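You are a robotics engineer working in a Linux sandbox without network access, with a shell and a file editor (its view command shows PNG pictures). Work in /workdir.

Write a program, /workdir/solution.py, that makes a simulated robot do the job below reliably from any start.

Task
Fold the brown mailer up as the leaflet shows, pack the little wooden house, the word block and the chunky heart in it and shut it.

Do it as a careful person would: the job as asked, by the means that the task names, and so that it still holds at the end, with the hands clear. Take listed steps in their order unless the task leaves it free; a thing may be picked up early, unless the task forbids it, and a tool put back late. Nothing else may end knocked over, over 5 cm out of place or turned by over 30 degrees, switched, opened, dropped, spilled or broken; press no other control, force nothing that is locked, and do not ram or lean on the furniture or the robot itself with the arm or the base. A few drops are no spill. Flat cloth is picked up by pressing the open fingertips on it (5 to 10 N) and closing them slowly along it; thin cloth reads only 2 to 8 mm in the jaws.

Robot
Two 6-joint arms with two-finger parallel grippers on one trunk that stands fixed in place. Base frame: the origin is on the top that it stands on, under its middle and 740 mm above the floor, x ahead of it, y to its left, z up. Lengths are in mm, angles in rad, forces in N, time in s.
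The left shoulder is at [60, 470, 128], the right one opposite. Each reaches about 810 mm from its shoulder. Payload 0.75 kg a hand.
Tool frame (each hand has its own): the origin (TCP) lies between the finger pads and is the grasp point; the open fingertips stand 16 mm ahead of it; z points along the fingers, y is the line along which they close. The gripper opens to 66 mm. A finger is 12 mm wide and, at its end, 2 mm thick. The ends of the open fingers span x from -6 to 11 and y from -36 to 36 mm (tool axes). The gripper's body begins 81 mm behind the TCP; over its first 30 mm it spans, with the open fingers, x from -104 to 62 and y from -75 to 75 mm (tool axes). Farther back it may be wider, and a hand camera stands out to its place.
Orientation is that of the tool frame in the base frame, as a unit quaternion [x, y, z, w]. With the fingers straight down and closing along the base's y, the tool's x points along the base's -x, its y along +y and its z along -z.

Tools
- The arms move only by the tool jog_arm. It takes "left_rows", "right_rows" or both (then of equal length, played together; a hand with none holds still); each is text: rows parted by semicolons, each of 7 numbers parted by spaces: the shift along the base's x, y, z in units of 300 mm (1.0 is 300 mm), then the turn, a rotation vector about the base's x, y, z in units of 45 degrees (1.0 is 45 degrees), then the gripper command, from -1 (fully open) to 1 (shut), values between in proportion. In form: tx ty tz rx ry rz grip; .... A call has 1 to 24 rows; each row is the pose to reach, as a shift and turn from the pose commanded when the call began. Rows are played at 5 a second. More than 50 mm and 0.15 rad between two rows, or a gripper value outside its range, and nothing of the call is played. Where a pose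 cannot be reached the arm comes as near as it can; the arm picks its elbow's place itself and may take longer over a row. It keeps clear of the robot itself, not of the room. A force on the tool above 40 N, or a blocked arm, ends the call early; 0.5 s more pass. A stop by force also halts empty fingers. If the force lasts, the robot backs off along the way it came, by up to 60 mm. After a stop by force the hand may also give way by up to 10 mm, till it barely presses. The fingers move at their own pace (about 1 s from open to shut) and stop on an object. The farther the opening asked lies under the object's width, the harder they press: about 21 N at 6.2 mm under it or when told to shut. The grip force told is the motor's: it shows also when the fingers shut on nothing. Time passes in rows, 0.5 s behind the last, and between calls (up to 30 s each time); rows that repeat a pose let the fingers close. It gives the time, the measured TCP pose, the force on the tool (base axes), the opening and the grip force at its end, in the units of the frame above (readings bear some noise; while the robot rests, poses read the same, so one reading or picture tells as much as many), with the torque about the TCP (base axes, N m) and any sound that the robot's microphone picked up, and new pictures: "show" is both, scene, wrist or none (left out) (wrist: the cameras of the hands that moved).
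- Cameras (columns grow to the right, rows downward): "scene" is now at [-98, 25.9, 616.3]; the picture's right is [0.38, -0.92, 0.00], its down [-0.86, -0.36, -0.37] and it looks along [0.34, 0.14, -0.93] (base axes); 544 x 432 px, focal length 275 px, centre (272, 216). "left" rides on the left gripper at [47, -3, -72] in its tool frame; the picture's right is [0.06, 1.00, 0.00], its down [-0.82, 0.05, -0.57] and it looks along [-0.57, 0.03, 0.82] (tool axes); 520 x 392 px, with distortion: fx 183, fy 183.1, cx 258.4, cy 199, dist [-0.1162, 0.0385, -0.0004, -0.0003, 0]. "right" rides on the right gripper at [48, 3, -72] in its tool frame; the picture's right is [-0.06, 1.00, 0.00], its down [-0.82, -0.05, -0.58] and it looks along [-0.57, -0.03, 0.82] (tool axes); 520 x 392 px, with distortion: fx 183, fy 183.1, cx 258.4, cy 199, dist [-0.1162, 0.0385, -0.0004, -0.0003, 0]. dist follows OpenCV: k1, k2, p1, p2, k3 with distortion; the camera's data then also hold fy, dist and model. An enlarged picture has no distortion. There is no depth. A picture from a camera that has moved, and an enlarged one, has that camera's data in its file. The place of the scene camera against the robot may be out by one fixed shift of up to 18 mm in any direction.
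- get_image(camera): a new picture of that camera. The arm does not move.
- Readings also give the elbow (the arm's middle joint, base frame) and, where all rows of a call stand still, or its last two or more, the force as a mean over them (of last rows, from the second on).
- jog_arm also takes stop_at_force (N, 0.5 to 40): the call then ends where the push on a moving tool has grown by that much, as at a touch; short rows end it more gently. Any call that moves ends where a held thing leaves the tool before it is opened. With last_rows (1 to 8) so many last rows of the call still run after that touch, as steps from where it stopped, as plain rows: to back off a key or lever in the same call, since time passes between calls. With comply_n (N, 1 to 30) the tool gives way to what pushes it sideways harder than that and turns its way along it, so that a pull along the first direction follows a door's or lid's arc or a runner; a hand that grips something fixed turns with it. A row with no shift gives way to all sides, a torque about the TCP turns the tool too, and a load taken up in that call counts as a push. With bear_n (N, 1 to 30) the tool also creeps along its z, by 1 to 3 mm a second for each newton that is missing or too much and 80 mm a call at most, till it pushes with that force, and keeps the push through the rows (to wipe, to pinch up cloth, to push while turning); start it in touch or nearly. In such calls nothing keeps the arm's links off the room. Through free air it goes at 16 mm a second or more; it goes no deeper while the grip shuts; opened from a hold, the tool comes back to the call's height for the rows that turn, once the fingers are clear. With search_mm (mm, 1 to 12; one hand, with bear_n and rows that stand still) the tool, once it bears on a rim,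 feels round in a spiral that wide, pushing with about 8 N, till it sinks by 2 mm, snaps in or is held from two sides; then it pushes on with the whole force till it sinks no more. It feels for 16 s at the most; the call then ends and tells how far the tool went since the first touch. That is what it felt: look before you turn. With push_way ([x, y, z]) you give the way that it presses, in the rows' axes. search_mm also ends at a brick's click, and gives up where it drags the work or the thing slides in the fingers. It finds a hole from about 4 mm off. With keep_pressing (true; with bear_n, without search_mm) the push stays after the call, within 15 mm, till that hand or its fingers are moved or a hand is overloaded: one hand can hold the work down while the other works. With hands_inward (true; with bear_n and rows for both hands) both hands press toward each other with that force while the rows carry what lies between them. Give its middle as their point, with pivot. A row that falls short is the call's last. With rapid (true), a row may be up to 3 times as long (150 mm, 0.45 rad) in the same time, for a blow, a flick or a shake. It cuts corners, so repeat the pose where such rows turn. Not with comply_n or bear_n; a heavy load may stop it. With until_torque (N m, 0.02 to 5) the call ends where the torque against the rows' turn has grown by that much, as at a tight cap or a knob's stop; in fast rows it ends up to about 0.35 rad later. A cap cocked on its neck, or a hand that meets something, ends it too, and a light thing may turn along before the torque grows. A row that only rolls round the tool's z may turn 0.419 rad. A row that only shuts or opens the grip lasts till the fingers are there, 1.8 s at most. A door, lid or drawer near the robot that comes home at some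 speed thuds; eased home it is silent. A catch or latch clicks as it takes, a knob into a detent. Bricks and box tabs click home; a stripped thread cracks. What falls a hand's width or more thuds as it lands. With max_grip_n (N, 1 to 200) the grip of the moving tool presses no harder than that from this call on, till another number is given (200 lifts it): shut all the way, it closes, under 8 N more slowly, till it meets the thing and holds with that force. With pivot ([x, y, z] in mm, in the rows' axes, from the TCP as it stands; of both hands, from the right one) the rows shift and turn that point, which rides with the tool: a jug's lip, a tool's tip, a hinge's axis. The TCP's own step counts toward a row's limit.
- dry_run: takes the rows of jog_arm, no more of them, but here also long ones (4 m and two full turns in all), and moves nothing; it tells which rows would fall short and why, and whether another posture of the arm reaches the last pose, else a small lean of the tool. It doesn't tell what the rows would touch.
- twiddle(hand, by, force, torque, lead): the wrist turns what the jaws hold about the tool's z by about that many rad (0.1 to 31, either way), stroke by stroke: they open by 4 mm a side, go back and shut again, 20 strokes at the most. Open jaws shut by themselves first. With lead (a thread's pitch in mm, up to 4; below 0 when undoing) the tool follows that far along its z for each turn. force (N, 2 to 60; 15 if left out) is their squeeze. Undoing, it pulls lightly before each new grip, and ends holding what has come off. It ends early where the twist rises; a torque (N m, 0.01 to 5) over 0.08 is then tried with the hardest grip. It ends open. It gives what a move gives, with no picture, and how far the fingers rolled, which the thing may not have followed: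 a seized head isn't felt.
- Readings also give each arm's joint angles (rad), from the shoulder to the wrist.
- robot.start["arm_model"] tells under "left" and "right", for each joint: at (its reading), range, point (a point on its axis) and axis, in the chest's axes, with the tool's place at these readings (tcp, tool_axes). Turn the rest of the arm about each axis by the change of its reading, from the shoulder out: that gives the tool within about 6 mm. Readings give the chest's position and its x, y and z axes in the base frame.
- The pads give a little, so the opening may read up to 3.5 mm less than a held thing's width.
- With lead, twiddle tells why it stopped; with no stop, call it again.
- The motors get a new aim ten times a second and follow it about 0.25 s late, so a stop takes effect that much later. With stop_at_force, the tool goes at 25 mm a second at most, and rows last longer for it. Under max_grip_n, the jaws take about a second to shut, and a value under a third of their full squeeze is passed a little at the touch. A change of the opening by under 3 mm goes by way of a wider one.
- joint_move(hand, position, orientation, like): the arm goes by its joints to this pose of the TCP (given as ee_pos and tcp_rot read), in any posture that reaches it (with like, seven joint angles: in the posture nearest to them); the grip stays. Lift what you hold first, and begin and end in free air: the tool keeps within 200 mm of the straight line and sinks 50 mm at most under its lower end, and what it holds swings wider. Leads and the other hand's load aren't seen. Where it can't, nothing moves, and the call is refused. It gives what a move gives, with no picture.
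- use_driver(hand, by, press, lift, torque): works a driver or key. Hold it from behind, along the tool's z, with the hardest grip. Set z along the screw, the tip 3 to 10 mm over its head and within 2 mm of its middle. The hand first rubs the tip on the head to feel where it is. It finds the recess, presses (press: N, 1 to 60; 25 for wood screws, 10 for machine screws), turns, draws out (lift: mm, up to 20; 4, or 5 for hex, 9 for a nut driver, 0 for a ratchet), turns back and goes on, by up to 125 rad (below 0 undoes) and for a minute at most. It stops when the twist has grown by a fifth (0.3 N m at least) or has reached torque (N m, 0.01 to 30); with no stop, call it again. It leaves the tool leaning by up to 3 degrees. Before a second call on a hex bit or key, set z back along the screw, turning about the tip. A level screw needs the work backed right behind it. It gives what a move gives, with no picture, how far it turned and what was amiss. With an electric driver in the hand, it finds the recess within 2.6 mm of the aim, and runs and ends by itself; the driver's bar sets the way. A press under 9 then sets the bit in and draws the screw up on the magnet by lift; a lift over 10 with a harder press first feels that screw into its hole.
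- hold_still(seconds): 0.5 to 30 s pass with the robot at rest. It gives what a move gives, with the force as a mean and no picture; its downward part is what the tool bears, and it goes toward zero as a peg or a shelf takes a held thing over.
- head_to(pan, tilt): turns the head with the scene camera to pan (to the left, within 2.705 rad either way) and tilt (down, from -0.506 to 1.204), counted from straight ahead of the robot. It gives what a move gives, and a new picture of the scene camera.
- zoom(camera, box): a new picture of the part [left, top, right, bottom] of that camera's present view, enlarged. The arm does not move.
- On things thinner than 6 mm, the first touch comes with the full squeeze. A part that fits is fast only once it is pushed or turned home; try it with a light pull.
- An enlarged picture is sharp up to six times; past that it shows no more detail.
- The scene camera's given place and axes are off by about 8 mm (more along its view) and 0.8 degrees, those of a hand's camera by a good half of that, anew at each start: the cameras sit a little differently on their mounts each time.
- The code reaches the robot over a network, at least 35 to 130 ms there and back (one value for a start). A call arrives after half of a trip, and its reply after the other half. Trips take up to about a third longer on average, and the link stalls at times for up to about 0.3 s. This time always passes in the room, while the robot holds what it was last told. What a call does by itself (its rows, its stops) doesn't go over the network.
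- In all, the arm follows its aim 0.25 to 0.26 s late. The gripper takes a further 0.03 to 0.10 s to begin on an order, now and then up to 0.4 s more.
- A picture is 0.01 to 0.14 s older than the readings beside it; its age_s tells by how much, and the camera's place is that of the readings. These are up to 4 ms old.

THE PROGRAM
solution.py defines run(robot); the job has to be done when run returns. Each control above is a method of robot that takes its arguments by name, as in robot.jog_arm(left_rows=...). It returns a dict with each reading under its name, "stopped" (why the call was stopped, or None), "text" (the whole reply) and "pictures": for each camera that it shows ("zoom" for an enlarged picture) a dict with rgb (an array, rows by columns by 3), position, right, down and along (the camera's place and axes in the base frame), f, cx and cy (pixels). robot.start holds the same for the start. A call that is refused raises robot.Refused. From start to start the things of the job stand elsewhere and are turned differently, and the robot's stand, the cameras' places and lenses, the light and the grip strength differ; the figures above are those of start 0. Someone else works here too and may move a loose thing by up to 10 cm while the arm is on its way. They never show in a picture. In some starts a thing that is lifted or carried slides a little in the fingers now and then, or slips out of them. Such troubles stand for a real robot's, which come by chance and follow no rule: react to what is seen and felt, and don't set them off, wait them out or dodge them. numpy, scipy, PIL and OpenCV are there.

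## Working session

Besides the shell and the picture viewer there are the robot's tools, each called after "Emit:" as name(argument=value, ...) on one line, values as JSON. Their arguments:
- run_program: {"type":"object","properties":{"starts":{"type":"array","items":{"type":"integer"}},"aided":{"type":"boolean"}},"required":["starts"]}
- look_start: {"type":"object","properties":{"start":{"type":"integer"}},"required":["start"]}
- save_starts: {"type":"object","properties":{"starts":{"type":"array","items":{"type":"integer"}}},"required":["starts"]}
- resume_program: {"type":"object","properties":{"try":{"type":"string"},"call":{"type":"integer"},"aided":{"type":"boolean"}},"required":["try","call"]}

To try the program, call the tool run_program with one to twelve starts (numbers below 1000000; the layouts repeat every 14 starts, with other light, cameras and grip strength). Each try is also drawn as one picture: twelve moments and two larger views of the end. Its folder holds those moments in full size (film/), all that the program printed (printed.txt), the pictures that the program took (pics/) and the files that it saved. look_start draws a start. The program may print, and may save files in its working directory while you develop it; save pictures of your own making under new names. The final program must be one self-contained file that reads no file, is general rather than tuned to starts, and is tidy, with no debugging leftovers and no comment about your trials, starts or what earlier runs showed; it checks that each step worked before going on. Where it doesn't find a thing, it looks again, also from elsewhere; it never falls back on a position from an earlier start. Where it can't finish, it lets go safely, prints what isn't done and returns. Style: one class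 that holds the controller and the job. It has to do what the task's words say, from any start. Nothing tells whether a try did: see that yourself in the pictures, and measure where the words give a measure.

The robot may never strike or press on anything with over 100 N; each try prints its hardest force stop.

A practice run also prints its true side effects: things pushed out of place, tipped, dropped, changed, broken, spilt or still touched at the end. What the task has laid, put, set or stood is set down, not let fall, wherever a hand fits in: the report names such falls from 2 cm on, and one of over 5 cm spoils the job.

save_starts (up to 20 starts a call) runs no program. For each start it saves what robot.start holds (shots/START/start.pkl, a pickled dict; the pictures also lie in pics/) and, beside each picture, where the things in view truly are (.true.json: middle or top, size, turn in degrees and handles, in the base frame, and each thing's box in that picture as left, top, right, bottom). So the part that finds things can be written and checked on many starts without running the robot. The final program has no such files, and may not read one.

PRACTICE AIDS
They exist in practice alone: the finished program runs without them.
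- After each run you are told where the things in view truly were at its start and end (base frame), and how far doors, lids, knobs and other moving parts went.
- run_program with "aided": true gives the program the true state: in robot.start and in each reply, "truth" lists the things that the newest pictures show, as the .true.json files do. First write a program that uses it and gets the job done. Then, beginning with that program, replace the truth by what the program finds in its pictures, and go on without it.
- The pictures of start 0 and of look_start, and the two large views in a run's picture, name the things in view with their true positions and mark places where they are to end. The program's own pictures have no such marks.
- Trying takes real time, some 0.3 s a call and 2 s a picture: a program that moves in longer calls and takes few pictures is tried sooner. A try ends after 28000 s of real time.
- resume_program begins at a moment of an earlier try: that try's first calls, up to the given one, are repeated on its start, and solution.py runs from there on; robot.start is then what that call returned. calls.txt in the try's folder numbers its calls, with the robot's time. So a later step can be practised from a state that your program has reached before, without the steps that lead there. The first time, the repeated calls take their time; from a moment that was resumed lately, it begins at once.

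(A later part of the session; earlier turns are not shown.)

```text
truly, at the start (base frame, mm): brown mailer middle [194.0, -11.0, 2.0], turned 60.0 degrees; little wooden house middle [215.0, 310.0, 13.0], turned 179.0 degrees; brown mailer inside top [190.0, -9.0, 3.0], turned 60.0 degrees; word block middle [135.0, 303.0, 13.0], turned 90.0 degrees; chunky heart middle [296.0, 317.0, 13.0], turned 103.0 degrees; order tray middle [215.0, 310.0, 8.0], turned 95.0 degrees; brown mailer right inner wall middle [286.0, 146.0, 2.0], turned to 0.0 degrees (shut 90.0, open 0.0); brown mailer left front ear middle [207.0, -147.0, 2.0], turned to -0.0 degrees (shut 90.0, open 0.0); brown mailer right wall top middle [270.0, 119.0, 2.0], turned to 0.0 degrees (shut 90.0, open 0.0)
truly, at the end (base frame, mm): brown mailer middle [207.0, -20.0, 2.0], turned -93.0 degrees; little wooden house middle [222.0, 31.0, 11.0], turned 87.0 degrees; brown mailer inside top [211.0, -21.0, 3.0], turned -93.0 degrees; word block middle [217.0, -72.0, 11.0], turned -1.0 degrees; chunky heart middle [204.0, -20.0, 11.0], turned -5.0 degrees; order tray middle [215.0, 310.0, 8.0], turned 95.0 degrees; brown mailer right wall top middle [202.0, -108.0, 58.0], turned to 94.4 degrees (shut 90.0, open 0.0); brown mailer right back ear middle [231.0, -109.0, 28.0], turned to 89.5 degrees (shut 90.0, open 0.0); brown mailer right outer wall middle [202.0, -111.0, 30.0], turned to 89.5 degrees (shut 90.0, open 0.0); brown mailer right inner wall middle [202.0, -104.0, 30.0], turned to 84.9 degrees (shut 90.0, open 0.0); brown mailer right lid wing middle [203.0, -99.0, 36.0], turned to 93.4 degrees (shut 90.0, open 0.0); brown mailer right front ear middle [172.0, -106.0, 29.0], turned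 to 89.4 degrees (shut 90.0, open 0.0); brown mailer left wall top middle [212.0, 67.0, 59.0], turned to 86.8 degrees (shut 90.0, open 0.0); brown mailer left outer wall middle [212.0, 71.0, 30.0], turned to 89.5 degrees (shut 90.0, open 0.0); brown mailer left back ear middle [240.0, 66.0, 28.0], turned to 89.5 degrees (shut 90.0, open 0.0); brown mailer left inner wall middle [211.0, 63.0, 31.0], turned to 92.4 degrees (shut 90.0, open 0.0)
truly, parts that move: brown mailer right inner wall turns from 90 (shut) to 0 (open) degrees: 0 at the start, 0 to 109.3 on the way, 84.9 at the end; brown mailer left front ear turns from 90 (shut) to 0 (open) degrees: -0 at the start, -32.8 to 140.2 on the way, 89.4 at the end; brown mailer right wall top turns from 90 (shut) to 0 (open) degrees: 0 at the start, 0 to 98.6 on the way, 94.4 at the end; brown mailer right back ear turns from 90 (shut) to 0 (open) degrees: 0 at the start, -39.7 to 143.7 on the way, 89.5 at the end; brown mailer right lid wing turns from 90 (shut) to 0 (open) degrees: 0 at the start, 0 to 157.4 on the way, 93.4 at the end; brown mailer right outer wall turns from 90 (shut) to 0 (open) degrees: -0 at the start, -0 to 90.5 on the way, 89.5 at the end; brown mailer right front ear turns from 90 (shut) to 0 (open) degrees: -0 at the start, -32.8 to 143 on the way, 89.4 at the end; brown mailer lid turns from 90 (shut) to 0 (open) degrees: -0 at the start, -3.6 to 91.3 on the way, 91.2 at the end
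The mailer is folded, packed and shut.

start 216: the program ran to its end; ended at 1371 s after 680 calls; force stops 0; side effects: none; picture: runs/072_start216/film.png
truly, at the start (base frame, mm): brown mailer middle [215.0, -33.0, 2.0], turned 95.0 degrees; little wooden house middle [74.0, 311.0, 13.0], turned 174.0 degrees; brown mailer inside top [211.0, -33.0, 3.0], turned 95.0 degrees; word block middle [-6.0, 311.0, 13.0], turned 85.0 degrees; chunky heart middle [154.0, 312.0, 13.0], turned 98.0 degrees; brown mailer front wall middle [296.0, -26.0, 2.0], turned to 0.0 degrees (shut 90.0, open 0.0); brown mailer right front ear middle [286.0, 84.0, 2.0], turned to -0.0 degrees (shut 90.0, open 0.0); brown mailer right outer wall middle [206.0, 87.0, 2.0], turned to -0.0 degrees (shut 90.0, open 0.0); brown mailer left front ear middle [304.0, -136.0, 2.0], turned to -0.0 degrees (shut 90.0, open 0.0); brown mailer right wall top middle [203.0, 118.0, 2.0], turned to 0.0 degrees (shut 90.0, open 0.0); brown mailer back wall middle [134.0, -39.0, 2.0], turned to -0.0 degrees (shut 90.0, open 0.0); brown mailer left outer wall middle [225.0, -152.0, 2.0], turned to -0.0 degrees (shut 90.0, open 0.0); brown mailer right inner wall middle [201.0, 149.0, 2.0], turned to 0.0 degrees (shut 90.0, open 0.0); brown mailer right back ear middle [127.0, 71.0, 2.0], turned to 0.0 degrees (shut 90.0, open 0.0); brown mailer left wall top middle [228.0, -183.0, 2.0], turned to 0.0 degrees (shut 90.0, open 0.0); brown mailer left back ear middle [145.0, -149.0, 2.0], turned to 0.0 degrees (shut 90.0, open 0.0)
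truly, at the end (base frame, mm): brown mailer middle [215.0, -7.0, 2.0], turned -91.0 degrees; little wooden house middle [228.0, 44.0, 11.0], turned 89.0 degrees; brown mailer inside top [219.0, -7.0, 3.0], turned -91.0 degrees; word block middle [225.0, -60.0, 11.0], turned 2.0 degrees; chunky heart middle [212.0, -8.0, 11.0], turned -1.0 degrees; order tray middle [74.0, 311.0, 8.0], turned 90.0 degrees; brown mailer right wall top middle [214.0, -95.0, 59.0], turned to 85.0 degrees (shut 90.0, open 0.0); brown mailer right outer wall middle [214.0, -98.0, 30.0], turned to 89.5 degrees (shut 90.0, open 0.0); brown mailer right back ear middle [243.0, -95.0, 28.0], turned to 89.5 degrees (shut 90.0, open 0.0); brown mailer left wall top middle [216.0, 80.0, 58.0], turned to 94.3 degrees (shut 90.0, open 0.0); brown mailer right inner wall middle [214.0, -91.0, 31.0], turned to 94.2 degrees (shut 90.0, open 0.0); brown mailer right lid wing middle [215.0, -86.0, 36.0], turned to 92.4 degrees (shut 90.0, open 0.0); brown mailer right front ear middle [184.0, -95.0, 29.0], turned to 89.4 degrees (shut 90.0, open 0.0); brown mailer left outer wall middle [216.0, 84.0, 30.0], turned to 89.5 degrees (shut 90.0, open 0.0); brown mailer left back ear middle [245.0, 80.0, 28.0], turned to 89.5 degrees (shut 90.0, open 0.0); brown mailer left inner wall middle [216.0, 76.0, 30.0], turned to 85.0 degrees (shut 90.0, open 0.0)
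truly, parts that move: brown mailer front wall turns from 90 (shut) to 0 (open) degrees: 0 at the start, 0 to 143.2 on the way, 89 at the end; brown mailer right front ear turns from 90 (shut) to 0 (open) degrees: -0 at the start, -19.3 to 146.6 on the way, 89.4 at the end; brown mailer right outer wall turns from 90 (shut) to 0 (open) degrees: -0 at the start, -0 to 90.5 on the way, 89.5 at the end; brown mailer left front ear turns from 90 (shut) to 0 (open) degrees: -0 at the start, -19.3 to 140.7 on the way, 89.4 at the end; brown mailer right wall top turns from 90 (shut) to 0 (open) degrees: 0 at the start, 0 to 99 on the way, 85 at the end; brown mailer back wall turns from 90 (shut) to 0 (open) degrees: -0 at the start, -0.3 to 153.3 on the way, 91.3 at the end; brown mailer left outer wall turns from 90 (shut) to 0 (open) degrees: -0 at the start, -0.2 to 90.5 on the way, 89.5 at the end; brown mailer right inner wall turns from 90 (shut) to 0 (open) degrees: 0 at the start, 0 to 109.5 on the way, 94.2 at the end
The mailer is folded, packed and shut.

start 217: the program ran to its end; ended at 1433 s after 705 calls; force stops 0; side effects: none; picture: runs/072_start217/film.png
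truly, at the start (base frame, mm): brown mailer middle [132.0, -144.0, 2.0], turned 78.0 degrees; little wooden house middle [83.0, 265.0, 13.0], turned -164.0 degrees; brown mailer inside top [128.0, -143.0, 3.0], turned 78.0 degrees; word block middle [8.0, 236.0, 13.0], turned 107.0 degrees; chunky heart middle [158.0, 296.0, 13.0], turned 120.0 degrees; brown mailer right front ear middle [233.0, -52.0, 2.0], turned to -0.0 degrees (shut 90.0, open 0.0); brown mailer right inner wall middle [170.0, 35.0, 2.0], turned to 0.0 degrees (shut 90.0, open 0.0); brown mailer right wall top middle [164.0, 4.0, 2.0], turned to 0.0 degrees (shut 90.0, open 0.0); brown mailer right outer wall middle [157.0, -27.0, 2.0], turned to -0.0 degrees (shut 90.0, open 0.0); brown mailer front wall middle [211.0, -160.0, 2.0], turned to 0.0 degrees (shut 90.0, open 0.0); brown mailer right back ear middle [77.0, -19.0, 2.0], turned to 0.0 degrees (shut 90.0, open 0.0); brown mailer back wall middle [53.0, -127.0, 2.0], turned to -0.0 degrees (shut 90.0, open 0.0); brown mailer left front ear middle [187.0, -268.0, 2.0], turned to -0.0 degrees (shut 90.0, open 0.0); order tray middle [83.0, 265.0, 8.0], turned 112.0 degrees; brown mailer left outer wall middle [108.0, -261.0, 2.0], turned to -0.0 degrees (shut 90.0, open 0.0); brown mailer lid middle [-25.0, -110.0, 2.0], turned to -0.0 degrees (shut 90.0, open 0.0)
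truly, at the end (base frame, mm): brown mailer middle [197.0, -13.0, 2.0], turned -93.0 degrees; little wooden house middle [215.0, 37.0, 11.0], turned 86.0 degrees; brown mailer inside top [201.0, -13.0, 3.0], turned -93.0 degrees; word block middle [207.0, -66.0, 11.0], turned -3.0 degrees; chunky heart middle [196.0, -13.0, 11.0], turned -4.0 degrees; order tray middle [83.0, 266.0, 8.0], turned 112.0 degrees; brown mailer right wall top middle [193.0, -100.0, 58.0], turned to 92.9 degrees (shut 90.0, open 0.0); brown mailer right back ear middle [221.0, -102.0, 28.0], turned to 89.5 degrees (shut 90.0, open 0.0); brown mailer right outer wall middle [192.0, -104.0, 30.0], turned to 89.5 degrees (shut 90.0, open 0.0); brown mailer right inner wall middle [193.0, -97.0, 30.0], turned to 86.4 degrees (shut 90.0, open 0.0); brown mailer right lid wing middle [194.0, -90.0, 36.0], turned to 96.0 degrees (shut 90.0, open 0.0); brown mailer left wall top middle [201.0, 75.0, 58.0], turned to 94.9 degrees (shut 90.0, open 0.0); brown mailer right front ear middle [163.0, -99.0, 29.0], turned to 89.4 degrees (shut 90.0, open 0.0); brown mailer left outer wall middle [202.0, 78.0, 30.0], turned to 89.5 degrees (shut 90.0, open 0.0); brown mailer left back ear middle [230.0, 73.0, 28.0], turned to 89.5 degrees (shut 90.0, open 0.0); brown mailer left inner wall middle [201.0, 71.0, 30.0], turned to 84.4 degrees (shut 90.0, open 0.0)
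truly, parts that move: brown mailer right front ear turns from 90 (shut) to 0 (open) degrees: -0 at the start, -29.6 to 144.4 on the way, 89.4 at the end; brown mailer right inner wall turns from 90 (shut) to 0 (open) degrees: 0 at the start, 0 to 109 on the way, 86.4 at the end; brown mailer right wall top turns from 90 (shut) to 0 (open) degrees: 0 at the start, 0 to 98.2 on the way, 92.9 at the end; brown mailer right outer wall turns from 90 (shut) to 0 (open) degrees: -0 at the start, -0 to 90.5 on the way, 89.5 at the end; brown mailer front wall turns from 90 (shut) to 0 (open) degrees: 0 at the start, 0 to 147.3 on the way, 89 at the end; brown mailer right back ear turns from 90 (shut) to 0 (open) degrees: 0 at the start, -39.4 to 145.2 on the way, 89.5 at the end; brown mailer back wall turns from 90 (shut) to 0 (open) degrees: -0 at the start, -0.6 to 151.1 on the way, 91.3 at the end; brown mailer left front ear turns from 90 (shut) to 0 (open) degrees: -0 at the start, -29.6 to 144.2 on the way, 89.4 at the end
bend_front broke off: no finger gets under the front wall
The mailer is folded, packed and shut.

start 218: the program ran to its end; ended at 1605 s after 753 calls; force stops 0; side effects: none; picture: runs/072_start218/film.png
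truly, at the start (base frame, mm): brown mailer middle [158.0, -74.0, 2.0], turned 67.0 degrees; little wooden house middle [119.0, 256.0, 13.0], turned 173.0 degrees; brown mailer inside top [154.0, -73.0, 3.0], turned 67.0 degrees; word block middle [39.0, 258.0, 13.0], turned 84.0 degrees; chunky heart middle [200.0, 254.0, 13.0], turned 97.0 degrees; brown mailer right front ear middle [274.0, -3.0, 2.0], turned to -0.0 degrees (shut 90.0, open 0.0); brown mailer right outer wall middle [204.0, 36.0, 2.0], turned to -0.0 degrees (shut 90.0, open 0.0); brown mailer right wall top middle [216.0, 65.0, 2.0], turned to 0.0 degrees (shut 90.0, open 0.0); brown mailer right inner wall middle [228.0, 94.0, 2.0], turned to 0.0 degrees (shut 90.0, open 0.0); brown mailer front wall middle [233.0, -105.0, 2.0], turned to 0.0 degrees (shut 90.0, open 0.0); brown mailer right back ear middle [127.0, 58.0, 2.0], turned to 0.0 degrees (shut 90.0, open 0.0); brown mailer back wall middle [83.0, -43.0, 2.0], turned to -0.0 degrees (shut 90.0, open 0.0); brown mailer left front ear middle [189.0, -207.0, 2.0], turned to -0.0 degrees (shut 90.0, open 0.0); brown mailer right lid wing middle [48.0, 80.0, 2.0], turned to 0.0 degrees (shut 90.0, open 0.0); brown mailer left outer wall middle [112.0, -185.0, 2.0], turned to -0.0 degrees (shut 90.0, open 0.0); brown mailer lid middle [10.0, -13.0, 2.0], turned to -0.0 degrees (shut 90.0, open 0.0)
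truly, at the end (base frame, mm): brown mailer middle [198.0, -13.0, 2.0], turned -91.0 degrees; little wooden house middle [216.0, 37.0, 11.0], turned 89.0 degrees; brown mailer inside top [202.0, -13.0, 3.0], turned -91.0 degrees; word block middle [210.0, -65.0, 11.0], turned -1.0 degrees; chunky heart middle [195.0, -13.0, 11.0], turned -1.0 degrees; order tray middle [119.0, 256.0, 8.0], turned 89.0 degrees; brown mailer right wall top middle [196.0, -101.0, 58.0], turned to 93.6 degrees (shut 90.0, open 0.0); brown mailer right back ear middle [225.0, -101.0, 28.0], turned to 89.5 degrees (shut 90.0, open 0.0); brown mailer right outer wall middle [196.0, -104.0, 30.0], turned to 89.5 degrees (shut 90.0, open 0.0); brown mailer right inner wall middle [196.0, -97.0, 30.0], turned to 85.6 degrees (shut 90.0, open 0.0); brown mailer right lid wing middle [197.0, -92.0, 36.0], turned to 90.0 degrees (shut 90.0, open 0.0); brown mailer left wall top middle [200.0, 75.0, 58.0], turned to 93.6 degrees (shut 90.0, open 0.0); brown mailer left outer wall middle [200.0, 78.0, 30.0], turned to 89.5 degrees (shut 90.0, open 0.0); brown mailer left inner wall middle [200.0, 71.0, 30.0], turned to 85.6 degrees (shut 90.0, open 0.0); brown mailer left lid wing middle [200.0, 67.0, 36.0], turned to 88.9 degrees (shut 90.0, open 0.0); brown mailer lid middle [198.0, -13.0, 57.0], turned to 90.8 degrees (shut 90.0, open 0.0)
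truly, parts that move: brown mailer right front ear turns from 90 (shut) to 0 (open) degrees: -0 at the start, -27.4 to 142.1 on the way, 89.4 at the end; brown mailer right outer wall turns from 90 (shut) to 0 (open) degrees: -0 at the start, -0.1 to 90.5 on the way, 89.5 at the end; brown mailer right wall top turns from 90 (shut) to 0 (open) degrees: 0 at the start, 0 to 98.8 on the way, 93.6 at the end; brown mailer right inner wall turns from 90 (shut) to 0 (open) degrees: 0 at the start, 0 to 109.3 on the way, 85.6 at the end; brown mailer front wall turns from 90 (shut) to 0 (open) degrees: 0 at the start, 0 to 146.2 on the way, 89 at the end; brown mailer right back ear turns from 90 (shut) to 0 (open) degrees: 0 at the start, -28.6 to 141.3 on the way, 89.5 at the end; brown mailer back wall turns from 90 (shut) to 0 (open) degrees: -0 at the start, -0.6 to 148.5 on the way, 91.3 at the end; brown mailer left front ear turns from 90 (shut) to 0 (open) degrees: -0 at the start, -27.4 to 140.8 on the way, 89.4 at the end
The mailer is folded, packed and shut.

start 219: the program ran to its end; ended at 1543 s after 704 calls; force stops 0; side effects: none; picture: runs/072_start219/film.png
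truly, at the start (base frame, mm): brown mailer middle [185.0, -36.0, 2.0], turned 124.0 degrees; little wooden house middle [125.0, 252.0, 13.0], turned 166.0 degrees; brown mailer inside top [182.0, -39.0, 3.0], turned 124.0 degrees; word block middle [46.0, 263.0, 13.0], turned 77.0 degrees; chunky heart middle [205.0, 240.0, 13.0], turned 90.0 degrees; order tray middle [125.0, 252.0, 8.0], turned 82.0 degrees; brown mailer left inner wall middle [288.0, -188.0, 2.0], turned to 0.0 degrees (shut 90.0, open 0.0); brown mailer left wall top middle [270.0, -162.0, 2.0], turned to 0.0 degrees (shut 90.0, open 0.0); brown mailer right front ear middle [190.0, 100.0, 2.0], turned to -0.0 degrees (shut 90.0, open 0.0); brown mailer left outer wall middle [252.0, -135.0, 2.0], turned to -0.0 degrees (shut 90.0, open 0.0); brown mailer left back ear middle [181.0, -172.0, 2.0], turned to 0.0 degrees (shut 90.0, open 0.0); brown mailer right inner wall middle [83.0, 115.0, 2.0], turned to 0.0 degrees (shut 90.0, open 0.0); brown mailer left lid wing middle [108.0, -210.0, 2.0], turned to 0.0 degrees (shut 90.0, open 0.0); brown mailer left front ear middle [313.0, -83.0, 2.0], turned to -0.0 degrees (shut 90.0, open 0.0); brown mailer right wall top middle [101.0, 89.0, 2.0], turned to 0.0 degrees (shut 90.0, open 0.0)
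truly, at the end (base frame, mm): brown mailer middle [206.0, -13.0, 2.0], turned -90.0 degrees; little wooden house middle [220.0, 35.0, 11.0], turned 90.0 degrees; brown mailer inside top [210.0, -13.0, 3.0], turned -90.0 degrees; word block middle [220.0, -65.0, 11.0], turned 0.0 degrees; chunky heart middle [206.0, -15.0, 11.0], turned 0.0 degrees; order tray middle [125.0, 252.0, 8.0], turned 82.0 degrees; brown mailer right wall top middle [206.0, -101.0, 59.0], turned to 87.3 degrees (shut 90.0, open 0.0); brown mailer right outer wall middle [206.0, -105.0, 30.0], turned to 89.5 degrees (shut 90.0, open 0.0); brown mailer right back ear middle [235.0, -101.0, 28.0], turned to 89.5 degrees (shut 90.0, open 0.0); brown mailer right inner wall middle [206.0, -97.0, 31.0], turned to 92.0 degrees (shut 90.0, open 0.0); brown mailer right lid wing middle [206.0, -92.0, 36.0], turned to 92.3 degrees (shut 90.0, open 0.0); brown mailer left wall top middle [206.0, 74.0, 58.0], turned to 94.9 degrees (shut 90.0, open 0.0); brown mailer left outer wall middle [206.0, 78.0, 30.0], turned to 89.5 degrees (shut 90.0, open 0.0); brown mailer left inner wall middle [206.0, 70.0, 30.0], turned to 84.4 degrees (shut 90.0, open 0.0); brown mailer left lid wing middle [207.0, 66.0, 36.0], turned to 89.6 degrees (shut 90.0, open 0.0); brown mailer lid middle [206.0, -13.0, 56.0], turned to 91.2 degrees (shut 90.0, open 0.0)
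truly, parts that move: brown mailer left inner wall turns from 90 (shut) to 0 (open) degrees: 0 at the start, 0 to 110.7 on the way, 84.4 at the end; brown mailer left wall top turns from 90 (shut) to 0 (open) degrees: 0 at the start, 0 to 98.8 on the way, 94.9 at the end; brown mailer right front ear turns from 90 (shut) to 0 (open) degrees: -0 at the start, -25.4 to 145.2 on the way, 89.4 at the end; brown mailer left outer wall turns from 90 (shut) to 0 (open) degrees: -0 at the start, -0.1 to 90.5 on the way, 89.5 at the end; brown mailer left back ear turns from 90 (shut) to 0 (open) degrees: 0 at the start, -38.1 to 150.5 on the way, 89.5 at the end; brown mailer right inner wall turns from 90 (shut) to 0 (open) degrees: 0 at the start, 0 to 105.2 on the way, 92 at the end; brown mailer left lid wing turns from 90 (shut) to 0 (open) degrees: 0 at the start, -0.6 to 154.9 on the way, 89.6 at the end; brown mailer left front ear turns from 90 (shut) to 0 (open) degrees: -0 at the start, -25.4 to 140.1 on the way, 89.4 at the end
The mailer is folded, packed and shut.

start 220: the program ran to its end; ended at 1118 s after 470 calls; force stops 0; side effects: none; picture: runs/072_start220/film.png
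truly, at the start (base frame, mm): brown mailer middle [109.0, 121.0, 2.0], turned -86.0 degrees; little wooden house middle [258.0, -273.0, 13.0], turned 176.0 degrees; brown mailer inside top [113.0, 122.0, 3.0], turned -86.0 degrees; word block middle [178.0, -276.0, 13.0], turned 87.0 degrees; chunky heart middle [338.0, -269.0, 13.0], turned 100.0 degrees; order tray middle [258.0, -273.0, 8.0], turned 92.0 degrees; brown mailer left lid wing middle [263.0, 232.0, 2.0], turned to 0.0 degrees (shut 90.0, open 0.0); brown mailer left back ear middle [181.0, 237.0, 2.0], turned to 0.0 degrees (shut 90.0, open 0.0); brown mailer tuck flap middle [345.0, 137.0, 2.0], turned to -0.0 degrees (shut 90.0, open 0.0); brown mailer left inner wall middle [97.0, 304.0, 2.0], turned to 0.0 degrees (shut 90.0, open 0.0); mailer leaflet middle [497.0, 102.0, 133.0], turned -86.0 degrees; brown mailer left wall top middle [99.0, 272.0, 2.0], turned to 0.0 degrees (shut 90.0, open 0.0); brown mailer lid middle [269.0, 132.0, 2.0], turned to -0.0 degrees (shut 90.0, open 0.0); brown mailer left outer wall middle [101.0, 241.0, 2.0], turned to -0.0 degrees (shut 90.0, open 0.0); brown mailer back wall middle [190.0, 127.0, 2.0], turned to -0.0 degrees (shut 90.0, open 0.0)
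truly, at the end (base frame, mm): brown mailer middle [213.0, -3.0, 2.0], turned -87.0 degrees; little wooden house middle [258.0, -273.0, 13.0], turned 176.0 degrees; brown mailer inside top [217.0, -3.0, 3.0], turned -87.0 degrees; word block middle [178.0, -276.0, 13.0], turned 87.0 degrees; chunky heart middle [338.0, -269.0, 13.0], turned 100.0 degrees; order tray middle [258.0, -273.0, 8.0], turned 92.0 degrees; brown mailer left lid wing middle [266.0, 100.0, 110.0], turned to 0.3 degrees (shut 90.0, open 0.0); brown mailer right lid wing middle [277.0, -100.0, 110.0], turned to 0.6 degrees (shut 90.0, open 0.0); brown mailer right wall top middle [218.0, -91.0, 59.0], turned to 81.0 degrees (shut 90.0, open 0.0); brown mailer left wall top middle [209.0, 85.0, 59.0], turned to 81.7 degrees (shut 90.0, open 0.0); brown mailer right outer wall middle [218.0, -94.0, 30.0], turned to 89.6 degrees (shut 90.0, open 0.0); brown mailer right back ear middle [249.0, -89.0, 30.0], turned to 89.4 degrees (shut 90.0, open 0.0); brown mailer left back ear middle [240.0, 86.0, 30.0], turned to 89.4 degrees (shut 90.0, open 0.0); brown mailer right inner wall middle [218.0, -87.0, 32.0], turned to 98.2 degrees (shut 90.0, open 0.0); brown mailer left outer wall middle [208.0, 88.0, 30.0], turned to 89.6 degrees (shut 90.0, open 0.0); brown mailer right front ear middle [189.0, -92.0, 28.0], turned to 89.5 degrees (shut 90.0, open 0.0)
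truly, parts that move: brown mailer left lid wing turns from 90 (shut) to 0 (open) degrees: 0 at the start, 0 to 1.2 on the way, 0.3 at the end; brown mailer left back ear turns from 90 (shut) to 0 (open) degrees: 0 at the start, -23.9 to 144.2 on the way, 89.4 at the end; brown mailer tuck flap turns from 90 (shut) to 0 (open) degrees: -0 at the start, -0.1 to -0 on the way, -0.1 at the end; brown mailer left inner wall turns from 90 (shut) to 0 (open) degrees: 0 at the start, 0 to 108 on the way, 97.5 at the end; brown mailer left wall top turns from 90 (shut) to 0 (open) degrees: 0 at the start, 0 to 99.2 on the way, 81.7 at the end; brown mailer lid turns from 90 (shut) to 0 (open) degrees: -0 at the start, -1.9 to 1.7 on the way, 0.3 at the end; brown mailer left outer wall turns from 90 (shut) to 0 (open) degrees: -0 at the start, -0.2 to 90.5 on the way, 89.6 at the end; brown mailer back wall turns from 90 (shut) to 0 (open) degrees: -0 at the start, -0 to 146.5 on the way, 86.6 at the end
pack broke off: the right hand cannot reach its work
pack broke off: the right hand cannot reach its work
pack broke off: the right hand cannot reach its work
pack broke off: the right hand cannot reach its work
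pack broke off: the right hand cannot reach its work
pack broke off: the right hand cannot reach its work
Stopped: the little wooden house could not be packed. Not done: pack the things, shut the lid.

start 221: the program ran to its end; ended at 1522 s after 746 calls; force stops 0; side effects: none; picture: runs/072_start221/film.png
truly, at the start (base frame, mm): brown mailer middle [200.0, -116.0, 2.0], turned 66.0 degrees; little wooden house middle [86.0, 214.0, 13.0], turned 12.0 degrees; brown mailer inside top [196.0, -115.0, 3.0], turned 66.0 degrees; word block middle [162.0, 239.0, 13.0], turned -77.0 degrees; chunky heart middle [9.0, 188.0, 13.0], turned -64.0 degrees; brown mailer right outer wall middle [249.0, -8.0, 2.0], turned to -0.0 degrees (shut 90.0, open 0.0); brown mailer right wall top middle [262.0, 21.0, 2.0], turned to 0.0 degrees (shut 90.0, open 0.0); brown mailer right front ear middle [318.0, -49.0, 2.0], turned to -0.0 degrees (shut 90.0, open 0.0); brown mailer right inner wall middle [275.0, 50.0, 2.0], turned to 0.0 degrees (shut 90.0, open 0.0); brown mailer right back ear middle [173.0, 17.0, 2.0], turned to 0.0 degrees (shut 90.0, open 0.0); brown mailer front wall middle [273.0, -150.0, 2.0], turned to 0.0 degrees (shut 90.0, open 0.0); brown mailer back wall middle [126.0, -83.0, 2.0], turned to -0.0 degrees (shut 90.0, open 0.0); brown mailer right lid wing middle [95.0, 41.0, 2.0], turned to 0.0 degrees (shut 90.0, open 0.0); brown mailer lid middle [54.0, -50.0, 2.0], turned to -0.0 degrees (shut 90.0, open 0.0); brown mailer left front ear middle [227.0, -250.0, 2.0], turned to -0.0 degrees (shut 90.0, open 0.0); brown mailer left outer wall middle [150.0, -225.0, 2.0], turned to -0.0 degrees (shut 90.0, open 0.0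)
truly, at the end (base frame, mm): brown mailer middle [207.0, -14.0, 2.0], turned -93.0 degrees; little wooden house middle [223.0, 42.0, 11.0], turned -93.0 degrees; brown mailer inside top [211.0, -14.0, 3.0], turned -93.0 degrees; word block middle [217.0, -64.0, 11.0], turned 179.0 degrees; chunky heart middle [205.0, -13.0, 11.0], turned 178.0 degrees; brown mailer right wall top middle [202.0, -101.0, 58.0], turned to 93.9 degrees (shut 90.0, open 0.0); order tray middle [86.0, 214.0, 8.0], turned -72.0 degrees; brown mailer right back ear middle [231.0, -103.0, 28.0], turned to 89.5 degrees (shut 90.0, open 0.0); brown mailer right outer wall middle [202.0, -105.0, 30.0], turned to 89.5 degrees (shut 90.0, open 0.0); brown mailer right inner wall middle [202.0, -98.0, 30.0], turned to 85.4 degrees (shut 90.0, open 0.0); brown mailer right lid wing middle [203.0, -92.0, 36.0], turned to 93.9 degrees (shut 90.0, open 0.0); brown mailer left wall top middle [212.0, 74.0, 58.0], turned to 94.7 degrees (shut 90.0, open 0.0); brown mailer left outer wall middle [213.0, 77.0, 30.0], turned to 89.5 degrees (shut 90.0, open 0.0); brown mailer left inner wall middle [212.0, 70.0, 30.0], turned to 84.6 degrees (shut 90.0, open 0.0); brown mailer left lid wing middle [213.0, 66.0, 36.0], turned to 88.9 degrees (shut 90.0, open 0.0); brown mailer lid middle [207.0, -14.0, 56.0], turned to 91.2 degrees (shut 90.0, open 0.0)
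truly, parts that move: brown mailer right outer wall turns from 90 (shut) to 0 (open) degrees: -0 at the start, -0 to 90.5 on the way, 89.5 at the end; brown mailer right wall top turns from 90 (shut) to 0 (open) degrees: 0 at the start, 0 to 99.2 on the way, 93.9 at the end; brown mailer right front ear turns from 90 (shut) to 0 (open) degrees: -0 at the start, -24.3 to 147 on the way, 89.4 at the end; brown mailer right inner wall turns from 90 (shut) to 0 (open) degrees: 0 at the start, 0 to 108.4 on the way, 85.4 at the end; brown mailer right back ear turns from 90 (shut) to 0 (open) degrees: 0 at the start, -31 to 146.1 on the way, 89.5 at the end; brown mailer front wall turns from 90 (shut) to 0 (open) degrees: 0 at the start, 0 to 145.1 on the way, 89 at the end; brown mailer back wall turns from 90 (shut) to 0 (open) degrees: -0 at the start, -0.2 to 149.1 on the way, 91.3 at the end; brown mailer right lid wing turns from 90 (shut) to 0 (open) degrees: 0 at the start, -8 to 158.4 on the way, 93.9 at the end
The mailer is folded, packed and shut.

start 222: the program ran to its end; ended at 1402 s after 651 calls; force stops 0; side effects: none; picture: runs/072_start222/film.png
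truly, at the start (base frame, mm): brown mailer middle [171.0, -74.0, 2.0], turned 107.0 degrees; little wooden house middle [74.0, 235.0, 13.0], turned -173.0 degrees; brown mailer inside top [167.0, -75.0, 3.0], turned 107.0 degrees; word block middle [-4.0, 217.0, 13.0], turned 98.0 degrees; chunky heart middle [153.0, 253.0, 13.0], turned 111.0 degrees; brown mailer left inner wall middle [224.0, -249.0, 2.0], turned to 0.0 degrees (shut 90.0, open 0.0); brown mailer left wall top middle [215.0, -219.0, 2.0], turned to 0.0 degrees (shut 90.0, open 0.0); brown mailer left front ear middle [279.0, -157.0, 2.0], turned to -0.0 degrees (shut 90.0, open 0.0); brown mailer left outer wall middle [206.0, -189.0, 2.0], turned to -0.0 degrees (shut 90.0, open 0.0); order tray middle [74.0, 235.0, 8.0], turned 103.0 degrees; brown mailer left back ear middle [127.0, -203.0, 2.0], turned to 0.0 degrees (shut 90.0, open 0.0)
truly, at the end (base frame, mm): brown mailer middle [197.0, -16.0, 2.0], turned -88.0 degrees; little wooden house middle [206.0, 36.0, 11.0], turned 92.0 degrees; brown mailer inside top [201.0, -16.0, 3.0], turned -88.0 degrees; word block middle [212.0, -69.0, 11.0], turned 4.0 degrees; chunky heart middle [197.0, -17.0, 11.0], turned 2.0 degrees; brown mailer right wall top middle [200.0, -104.0, 58.0], turned to 94.2 degrees (shut 90.0, open 0.0); order tray middle [74.0, 235.0, 8.0], turned 103.0 degrees; brown mailer right back ear middle [228.0, -103.0, 28.0], turned to 89.5 degrees (shut 90.0, open 0.0); brown mailer right outer wall middle [200.0, -107.0, 30.0], turned to 89.5 degrees (shut 90.0, open 0.0); brown mailer right inner wall middle [199.0, -100.0, 30.0], turned to 85.1 degrees (shut 90.0, open 0.0); brown mailer right lid wing middle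 [200.0, -96.0, 35.0], turned to 89.6 degrees (shut 90.0, open 0.0); brown mailer left wall top middle [194.0, 72.0, 58.0], turned to 94.9 degrees (shut 90.0, open 0.0); brown mailer left back ear middle [223.0, 72.0, 28.0], turned to 89.5 degrees (shut 90.0, open 0.0); brown mailer left outer wall middle [194.0, 75.0, 30.0], turned to 89.5 degrees (shut 90.0, open 0.0); brown mailer left inner wall middle [195.0, 68.0, 30.0], turned to 84.3 degrees (shut 90.0, open 0.0); brown mailer left lid wing middle [195.0, 63.0, 36.0], turned to 90.4 degrees (shut 90.0, open 0.0)
truly, parts that move: brown mailer left inner wall turns from 90 (shut) to 0 (open) degrees: 0 at the start, 0 to 108.2 on the way, 84.3 at the end; brown mailer left wall top turns from 90 (shut) to 0 (open) degrees: 0 at the start, 0 to 95.2 on the way, 94.9 at the end; brown mailer left front ear turns from 90 (shut) to 0 (open) degrees: -0 at the start, -18.1 to 145.6 on the way, 89.4 at the end; brown mailer left outer wall turns from 90 (shut) to 0 (open) degrees: -0 at the start, -0.1 to 90.5 on the way, 89.5 at the end; brown mailer left back ear turns from 90 (shut) to 0 (open) degrees: 0 at the start, -27.9 to 144.9 on the way, 89.5 at the end; brown mailer right inner wall turns from 90 (shut) to 0 (open) degrees: 0 at the start, 0 to 99.6 on the way, 85.1 at the end; brown mailer right front ear turns from 90 (shut) to 0 (open) degrees: -0 at the start, -18.1 to 144.3 on the way, 89.4 at the end; brown mailer right wall top turns from 90 (shut) to 0 (open) degrees: 0 at the start, 0 to 98.8 on the way, 94.2 at the end
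The mailer is folded, packed and shut.

start 223: the program ran to its end; ended at 1544 s after 736 calls; force stops 0; side effects: none; picture: runs/072_start223/film.png
truly, at the start (base frame, mm): brown mailer middle [145.0, -62.0, 2.0], turned 108.0 degrees; little wooden house middle [99.0, 255.0, 13.0], turned 143.0 degrees; brown mailer inside top [141.0, -63.0, 3.0], turned 108.0 degrees; word block middle [30.0, 297.0, 13.0], turned 54.0 degrees; chunky heart middle [168.0, 213.0, 13.0], turned 67.0 degrees; order tray middle [99.0, 255.0, 8.0], turned 59.0 degrees; brown mailer left inner wall middle [202.0, -235.0, 2.0], turned to 0.0 degrees (shut 90.0, open 0.0); brown mailer left wall top middle [193.0, -205.0, 2.0], turned to 0.0 degrees (shut 90.0, open 0.0); brown mailer left front ear middle [255.0, -141.0, 2.0], turned to -0.0 degrees (shut 90.0, open 0.0); brown mailer left outer wall middle [183.0, -175.0, 2.0], turned to -0.0 degrees (shut 90.0, open 0.0); brown mailer right front ear middle [186.0, 68.0, 2.0], turned to -0.0 degrees (shut 90.0, open 0.0); brown mailer right inner wall middle [88.0, 112.0, 2.0], turned to 0.0 degrees (shut 90.0, open 0.0); brown mailer right wall top middle [97.0, 82.0, 2.0], turned to 0.0 degrees (shut 90.0, open 0.0)
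truly, at the end (base frame, mm): brown mailer middle [204.0, -17.0, 2.0], turned -94.0 degrees; little wooden house middle [220.0, 36.0, 11.0], turned 86.0 degrees; brown mailer inside top [208.0, -17.0, 3.0], turned -94.0 degrees; word block middle [214.0, -68.0, 11.0], turned -2.0 degrees; chunky heart middle [203.0, -15.0, 11.0], turned -5.0 degrees; order tray middle [99.0, 256.0, 8.0], turned 59.0 degrees; brown mailer right wall top middle [199.0, -104.0, 59.0], turned to 81.4 degrees (shut 90.0, open 0.0); brown mailer right back ear middle [228.0, -106.0, 28.0], turned to 89.5 degrees (shut 90.0, open 0.0); brown mailer right outer wall middle [199.0, -108.0, 30.0], turned to 89.6 degrees (shut 90.0, open 0.0); brown mailer right inner wall middle [199.0, -101.0, 32.0], turned to 97.8 degrees (shut 90.0, open 0.0); brown mailer right lid wing middle [200.0, -95.0, 36.0], turned to 94.1 degrees (shut 90.0, open 0.0); brown mailer right front ear middle [169.0, -102.0, 29.0], turned to 89.5 degrees (shut 90.0, open 0.0); brown mailer left wall top middle [210.0, 71.0, 58.0], turned to 94.7 degrees (shut 90.0, open 0.0); brown mailer left outer wall middle [210.0, 74.0, 30.0], turned to 89.5 degrees (shut 90.0, open 0.0); brown mailer left inner wall middle [210.0, 67.0, 30.0], turned to 84.6 degrees (shut 90.0, open 0.0); brown mailer left lid wing middle [210.0, 63.0, 36.0], turned to 89.5 degrees (shut 90.0, open 0.0)
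truly, parts that move: brown mailer left inner wall turns from 90 (shut) to 0 (open) degrees: 0 at the start, 0 to 109.3 on the way, 84.6 at the end; brown mailer left wall top turns from 90 (shut) to 0 (open) degrees: 0 at the start, 0 to 98.9 on the way, 94.7 at the end; brown mailer left front ear turns from 90 (shut) to 0 (open) degrees: -0 at the start, -16.1 to 146.9 on the way, 89.4 at the end; brown mailer left outer wall turns from 90 (shut) to 0 (open) degrees: -0 at the start, -1.9 to 90.5 on the way, 89.5 at the end; brown mailer right front ear turns from 90 (shut) to 0 (open) degrees: -0 at the start, -16.1 to 145.4 on the way, 89.5 at the end; brown mailer right inner wall turns from 90 (shut) to 0 (open) degrees: 0 at the start, 0 to 108.4 on the way, 97.8 at the end; brown mailer right wall top turns from 90 (shut) to 0 (open) degrees: 0 at the start, 0 to 99.3 on the way, 81.4 at the end; brown mailer right outer wall turns from 90 (shut) to 0 (open) degrees: 0 at the start, 0 to 90.5 on the way, 89.6 at the end
The mailer is folded, packed and shut.
```

```bash
cd /workdir; cat src/p5.py; grep -n "def listen" -A14 src/p1.py; grep -n "def release_side" -A14 src/*.py; for s in 212 215 216 219 220 223; do echo $s; grep -n -i "click" runs/072_start$s/calls.txt | cut -c1-200 | head; done; head -c 600 runs/072_start223/calls.txt; ls runs/072_start223
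```

```text
    # Packing

    def searches(self):
        """Pictures in which to search for the things, each with a point to search round and how far."""
        middle = self.at(0, 0, CARD + THING_HEIGHT)
        for point, reach in ((middle, 80), (self.tray_middle, 150), (middle, 200), (vec(150, 0, 18), 450)):
            yield self.scene_shot(point, reach + 25), point, reach
        for hand in self.hands_from_tray():
            for point in (middle, vec(120, HANDS[hand] * 230, 18), vec(280, HANDS[hand] * 230, 18)):
                yield self.overview(hand, point), point, 200

    def find_things(self):
        """The poses of the things' tops."""
        best = {name: (0, None) for name in THINGS}
        for count, (shot, point, reach) in enumerate(self.searches()):
            for name, found in best.items():
                if found[0] < 0.75:
                    best[name] = max(found, self.locate(shot, name, point, reach), key=lambda choice: choice[0])
            missing = [name for name, (score, _) in best.items() if score < (LIKENESS if count else 0.75)]
            if not missing:
                return {name: pose for name, (_, pose) in best.items()}
        raise Failed(f'the {missing[0]} was not found')

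    def footprint(self, name, pose):
        """A thing's outline in the mailer's frame."""
        return apply(np.linalg.inv(self.place) @ pose, level(THINGS[name]['outline']))[:, :2]

    @staticmethod
    def free_slot(name, others):
        """The place near a thing's own in which it has most room, and how much that is."""
        outline = THINGS[name]['outline']
        x, y = outline.max(0)
        slots = np.array(list(itertools.product(np.arange(x - 67, 67.1 - x), np.arange(y - 35, 42.1 - y))))
        points = np.array(list(itertools.product(np.linspace(-x, x, 7), np.linspace(-y, y, 7)))) + slots[:, None]
        room = np.min([np.full(len(slots), 9), *(outside(convex(other), points).min(1) for other in others)], 0)
        best = np.argmin(np.linalg.norm(slots - THINGS[name]['slot'], axis=1) - 3 * room)
        return slots[best], room[best]

    def packing_paths(self, hand, name, pose, slot):
        """Ways for the hand to go above a thing, on to it and with it to its slot, and the thing's pose in the hand."""
        side, pitch = self.side_of(hand), math.radians(np.interp(slot[1], (-13, 13), (13, 25.5)))
        grip = tool(vec(0, 0, -9), vec(0, math.sin(pitch), -math.cos(pitch)), vec(1, 0, 0))
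        roll = math.radians(np.interp(abs(slot[0]) + THINGS[name]['outline'][:, 0].max(), (54, 66), (0, 12)))
        x, y, _ = apply(np.linalg.inv(self.place), pose[:3, 3])
        height = 50 if side * x > 150 else 85
        inside = [self.place @ rigid((side * 150, slot[1], z)) for z in (height, 85)]
        inside += [self.place @ rigid((*slot, z), (0, -np.sign(slot[0]) * roll, 0)) for z in (85, CARD + THING_HEIGHT)]
        paths = []
        for spot, half in itertools.product(((max(abs(x), 250), y), (300, -40), (220, -90)), (0, np.pi)):
            start, spot = pose @ turn(UP, half), self.at(side * spot[0], spot[1], height)
            change = (heading(self.place) - heading(start) + np.pi) % (2 * np.pi) - np.pi
            for way in [change] + [change - math.copysign(2 * np.pi, change)] * (abs(change) > 2.2):
                carry = [shifted(start, UP * (height - start[2, 3]))]
                carry += [rigid(spot, UP * (heading(start) + way * t)) for t in np.linspace(0, 1, 5)]
                for above in (start @ tool(UP * 65, -UP, vec(1, 0, 0)), start @ grip @ rigid((0, 0, -80))):
                    paths.append([above] + [place @ grip for place in (start, *carry, *inside)])
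        return paths, np.linalg.inv(grip)

    def pack(self, name, pose, slot):
        """Takes a thing from where it lies and sets it down in the mailer."""
        hand = min(HANDS, key=lambda h: np.linalg.norm(pose[:3, 3] - self.model[h]['point'][0]))
        size = 2 * THINGS[name]['outline'][:, 0].max()
        for _ in range(4):
            paths, held = self.packing_paths(hand, name, pose, slot)
            path = self.easiest(hand, *paths, either_finger=False)
            if hand in self.busy and np.abs(self.posture(hand, path)[1] - self.wanted[hand]).max() < 0.8:
                self.move(hand, path[0])
            else:
                if hand in self.busy:
                    self.leave(hand)
                self.arrive(hand, path, size + 14)
            before, (score, pose) = pose, self.locate(self.hand_shot(hand), name, pose[:3, 3], 110)
            if score < LIKENESS - 0.07:
                raise Failed(f'the {name} is gone from where it lay')
            if np.linalg.norm(pose[:3, 3] - before[:3, 3]) < 8 and abs(between(before, pose)[5]) < 0.3:
                break
        path[1:3] = [pose @ np.linalg.inv(before) @ step for step in path[1:3]]
        self.move(hand, path[1] @ rigid((0, 0, -22)))
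        self.settle(hand)
        score, seen = self.locate(self.hand_shot(hand), name, pose[:3, 3], 110)
        if score > LIKENESS and np.linalg.norm(seen[:3, 3] - pose[:3, 3]) > 9:
            raise Failed(f'the {name} has been moved')
        self.move(hand, path[1], step=6)
        self.pinch[hand] = (size + 10, 65)
        self.grip(hand, 0)
        self.check_grip(hand, name)
        try:
            self.set_down(hand, name, path[2:], held)
        except Failed:
            if self.width(hand) > size - 7:
                passed = np.argmin([distance(self.pose(hand), step) for step in path[2:-1]])
                self.move(hand, path[2 + passed:0:-1], free=False)
            raise
        self.squeeze(hand, size + 5, size - 3)
        del self.pinch[hand]
        self.leave_mailer(hand)

    def leave_mailer(self, hand):
        """Lifts a hand out of the mailer and away from the lid, and parks it."""
        self.trail[hand] = []
        above = shifted(self.goal(hand), UP * (78 - self.goal(hand)[2, 3]))
        self.move(hand, [above, shifted(above, self.way(0, -25, 15))], step=8, free=False)
        self.leave(hand)

    def check_grip(self, hand, name):
        if not -7 < self.width(hand) - 2 * THINGS[name]['outline'][:, 0].max() < 5:
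            raise Failed(f'the {name} does not sit between the fingers')

    def set_down(self, hand, name, path, held):
        """Carries a thing to the mailer's side, sees how it sits and where the mailer is, and lowers it in."""
        self.move(hand, path[:-2])
        self.check_grip(hand, name)
        place = self.place
        self.look()
        if self.apart(place, self.place) > 30:
            raise Failed('the mailer has been moved')
        shot = self.hand_shot(hand)
        expected = self.pose(hand) @ held
        score, seen = self.locate(shot, name, expected[:3, 3], 16, held=True)
        slid = self.way(0, 1, 0) * (self.way(0, 1, 0) @ (seen - expected)[:3, 3]) * (score > LIKENESS - 0.15)
        *_, side, above, down = (shifted(self.place @ np.linalg.inv(place) @ pose, -slid) for pose in path)
        self.move(hand, [side, above])
        self.settle(hand)
        self.check_grip(hand, name)
        self.move(hand, shifted(down, UP * 18), step=8)
        self.settle(hand)
        self.move(hand, shifted(down, -UP * 1.5), step=3, free=False, push=-UP * 2)

    def push_aside(self, name, pose):
        """Pushes a thing that lies in the mailer towards its side wall with the shut fingertips."""
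        side, outline = np.sign(THINGS[name]['slot'][0]), self.footprint(name, pose)
        hand = max(HANDS, key=lambda h: -self.side_of(h) * side)
        inner, y = (side * outline[:, 0]).min(), outline[:, 1].mean()
        points = [(inner - 14, 80), (inner - 14, CARD + 7), (inner + 64 - (side * outline[:, 0]).max(), CARD + 7)]
        paths = [[tool(self.at(side * x, y, z), self.way(0, lean, -1), self.way(1, 0, 0)) for x, z in points]
                 for lean in (0.3, 0.45, 0.15)]
        path = self.easiest(hand, *paths)
        self.arrive(hand, path, 0)
        self.move(hand, path[1], step=10)
        self.settle(hand)
        self.move(hand, [path[2], path[1]], step=3)
        self.leave_mailer(hand)

    def packing_steps(self, poses):
        """What is left of the packing. Things in the mailer must leave room for the rest and for the lid's flaps."""
        outlines = {name: self.footprint(name, pose)
                    for name, pose in poses.items() if self.ground(pose[:3, 3]) == CARD}
        for name in THINGS:
            others = {other: outline for other, outline in outlines.items() if other != name}
            slot, room = self.free_slot(name, others.values())
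            if name in outlines:
                x, y = outlines[name].T
                if (np.abs(x).max() > 75 or y.min() < -42) and self.tries['pack', name] < 4:
                    yield self.pack, name, poses[name], slot
                continue
            for other in sorted(others, key=lambda other: np.abs(others[other][:, 0]).max()):
                if room < 1.5 and abs(THINGS[other]['slot'][0]) > 20 and self.tries['push_aside', other] < 2:
                    yield self.push_aside, other, poses[other]
            yield self.pack, name, poses[name], slot

    def pack_things(self):
        """Packs until every thing is seen to lie well in the mailer."""
        self.look()
        while (task := next(self.packing_steps(self.find_things()), None)):
            key = task[0].__name__, task[1]
            if self.tries[key] == 6:
                raise Failed(f'the {task[1]} could not be packed')
            self.tries[key] += 1
            self.attempt(*task)
            self.look()
198:    def listen(self):
199-        """The tabs of a side wall click as they go home."""
200-        if self.locking and 'click' in self.reply['text']:
201-            self.latched.add(self.locking)
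202-
203-    def check_stop(self, hands):
204-        """After a stop the robot's command is the measured pose again, and the step is over."""
205-        if self.reply['stopped'] or any(words in self.reply['text'] for words in ('out of reach', 'stopped in')):
206-            for hand in HANDS if self.reply['stopped'] else hands:
207-                self.aim[hand] = self.wanted[hand] = self.joints(hand)
208-                self.slack[hand] = np.zeros(6)
209-            raise Failed(self.reply['stopped'] or 'a pose was out of reach')
210-
211-    def settle(self, hand, within=1.5):
212-        """Corrects a free hand until it is where it was sent."""
src/p4.py:65:    def release_side(self, hand):
src/p4.py-66-        self.bear({hand: np.zeros(3)})
src/p4.py-67-        self.move(hand, shifted(self.goal(hand), self.way(self.side_of(hand) * 15, 0, 20)), free=False)
src/p4.py-68-        self.leave(hand)
src/p4.py-69-
src/p4.py-70-    def press_lid(self, hand):
src/p4.py-71-        """A fingertip presses the lid home, with its flaps already inside."""
src/p4.py-72-        side, now = self.side_of(hand), self.angles['lid']
src/p4.py-73-        stages = [(now, 22), *((a, 0) for a in np.linspace(now, 181 - self.angles[BACK_WALL], 3))]
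src/p4.py-74-        frames = [self.frames({'lid': lid})['lid'] @ rigid((-side * 30, 192, -off)) for lid, off in stages]
src/p4.py-75-        ways = (self.lean(side, 0, 62), self.lean(side, 10, 70), self.lean(side, -10, 50))
src/p4.py-76-        paths = [[self.touching(point, inward, way, np.cross(inward, way) if across else inward)
src/p4.py-77-                  for inward, point in (frame[:3, 2:].T for frame in frames)]
src/p4.py-78-                 for way in ways for across in (True, False)]
src/p4.py-79-        path = self.easiest(hand, *paths, angles=[{'lid': lid} for lid, _ in stages])
212
215
216
219
220
223
1 1.4 s jog_arm
2 2.2 s joint_move
3 3.9 s jog_arm
4 4.7 s joint_move
5 6.2 s head_to
6 6.5 s zoom
7 9.5 s jog_arm
8 10.6 s hold_still
9 10.8 s get_image
10 13.9 s jog_arm
11 15.0 s hold_still
12 15.2 s get_image
13 17.0 s jog_arm
14 18.1 s hold_still
15 18.3 s get_image
16 23.8 s jog_arm
17 24.7 s jog_arm
18 25.9 s hold_still
19 26.0 s get_image
20 30.4 s jog_arm
21 31.6 s hold_still
22 31.7 s get_image
23 34.8 s jog_arm
24 35.9 s hold_still
25 36.0 s get_image
26 40.0 s jog_arm
27 41.2 s hold_still
28 41.3 s get_image
29 44.6 s jog_arm
30 45.4 s joint_move
31 47.9 s jog_arm
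32 49.0 s hold_stcalls.txt
film
film.png
pics
printed.txt
solution.py
```

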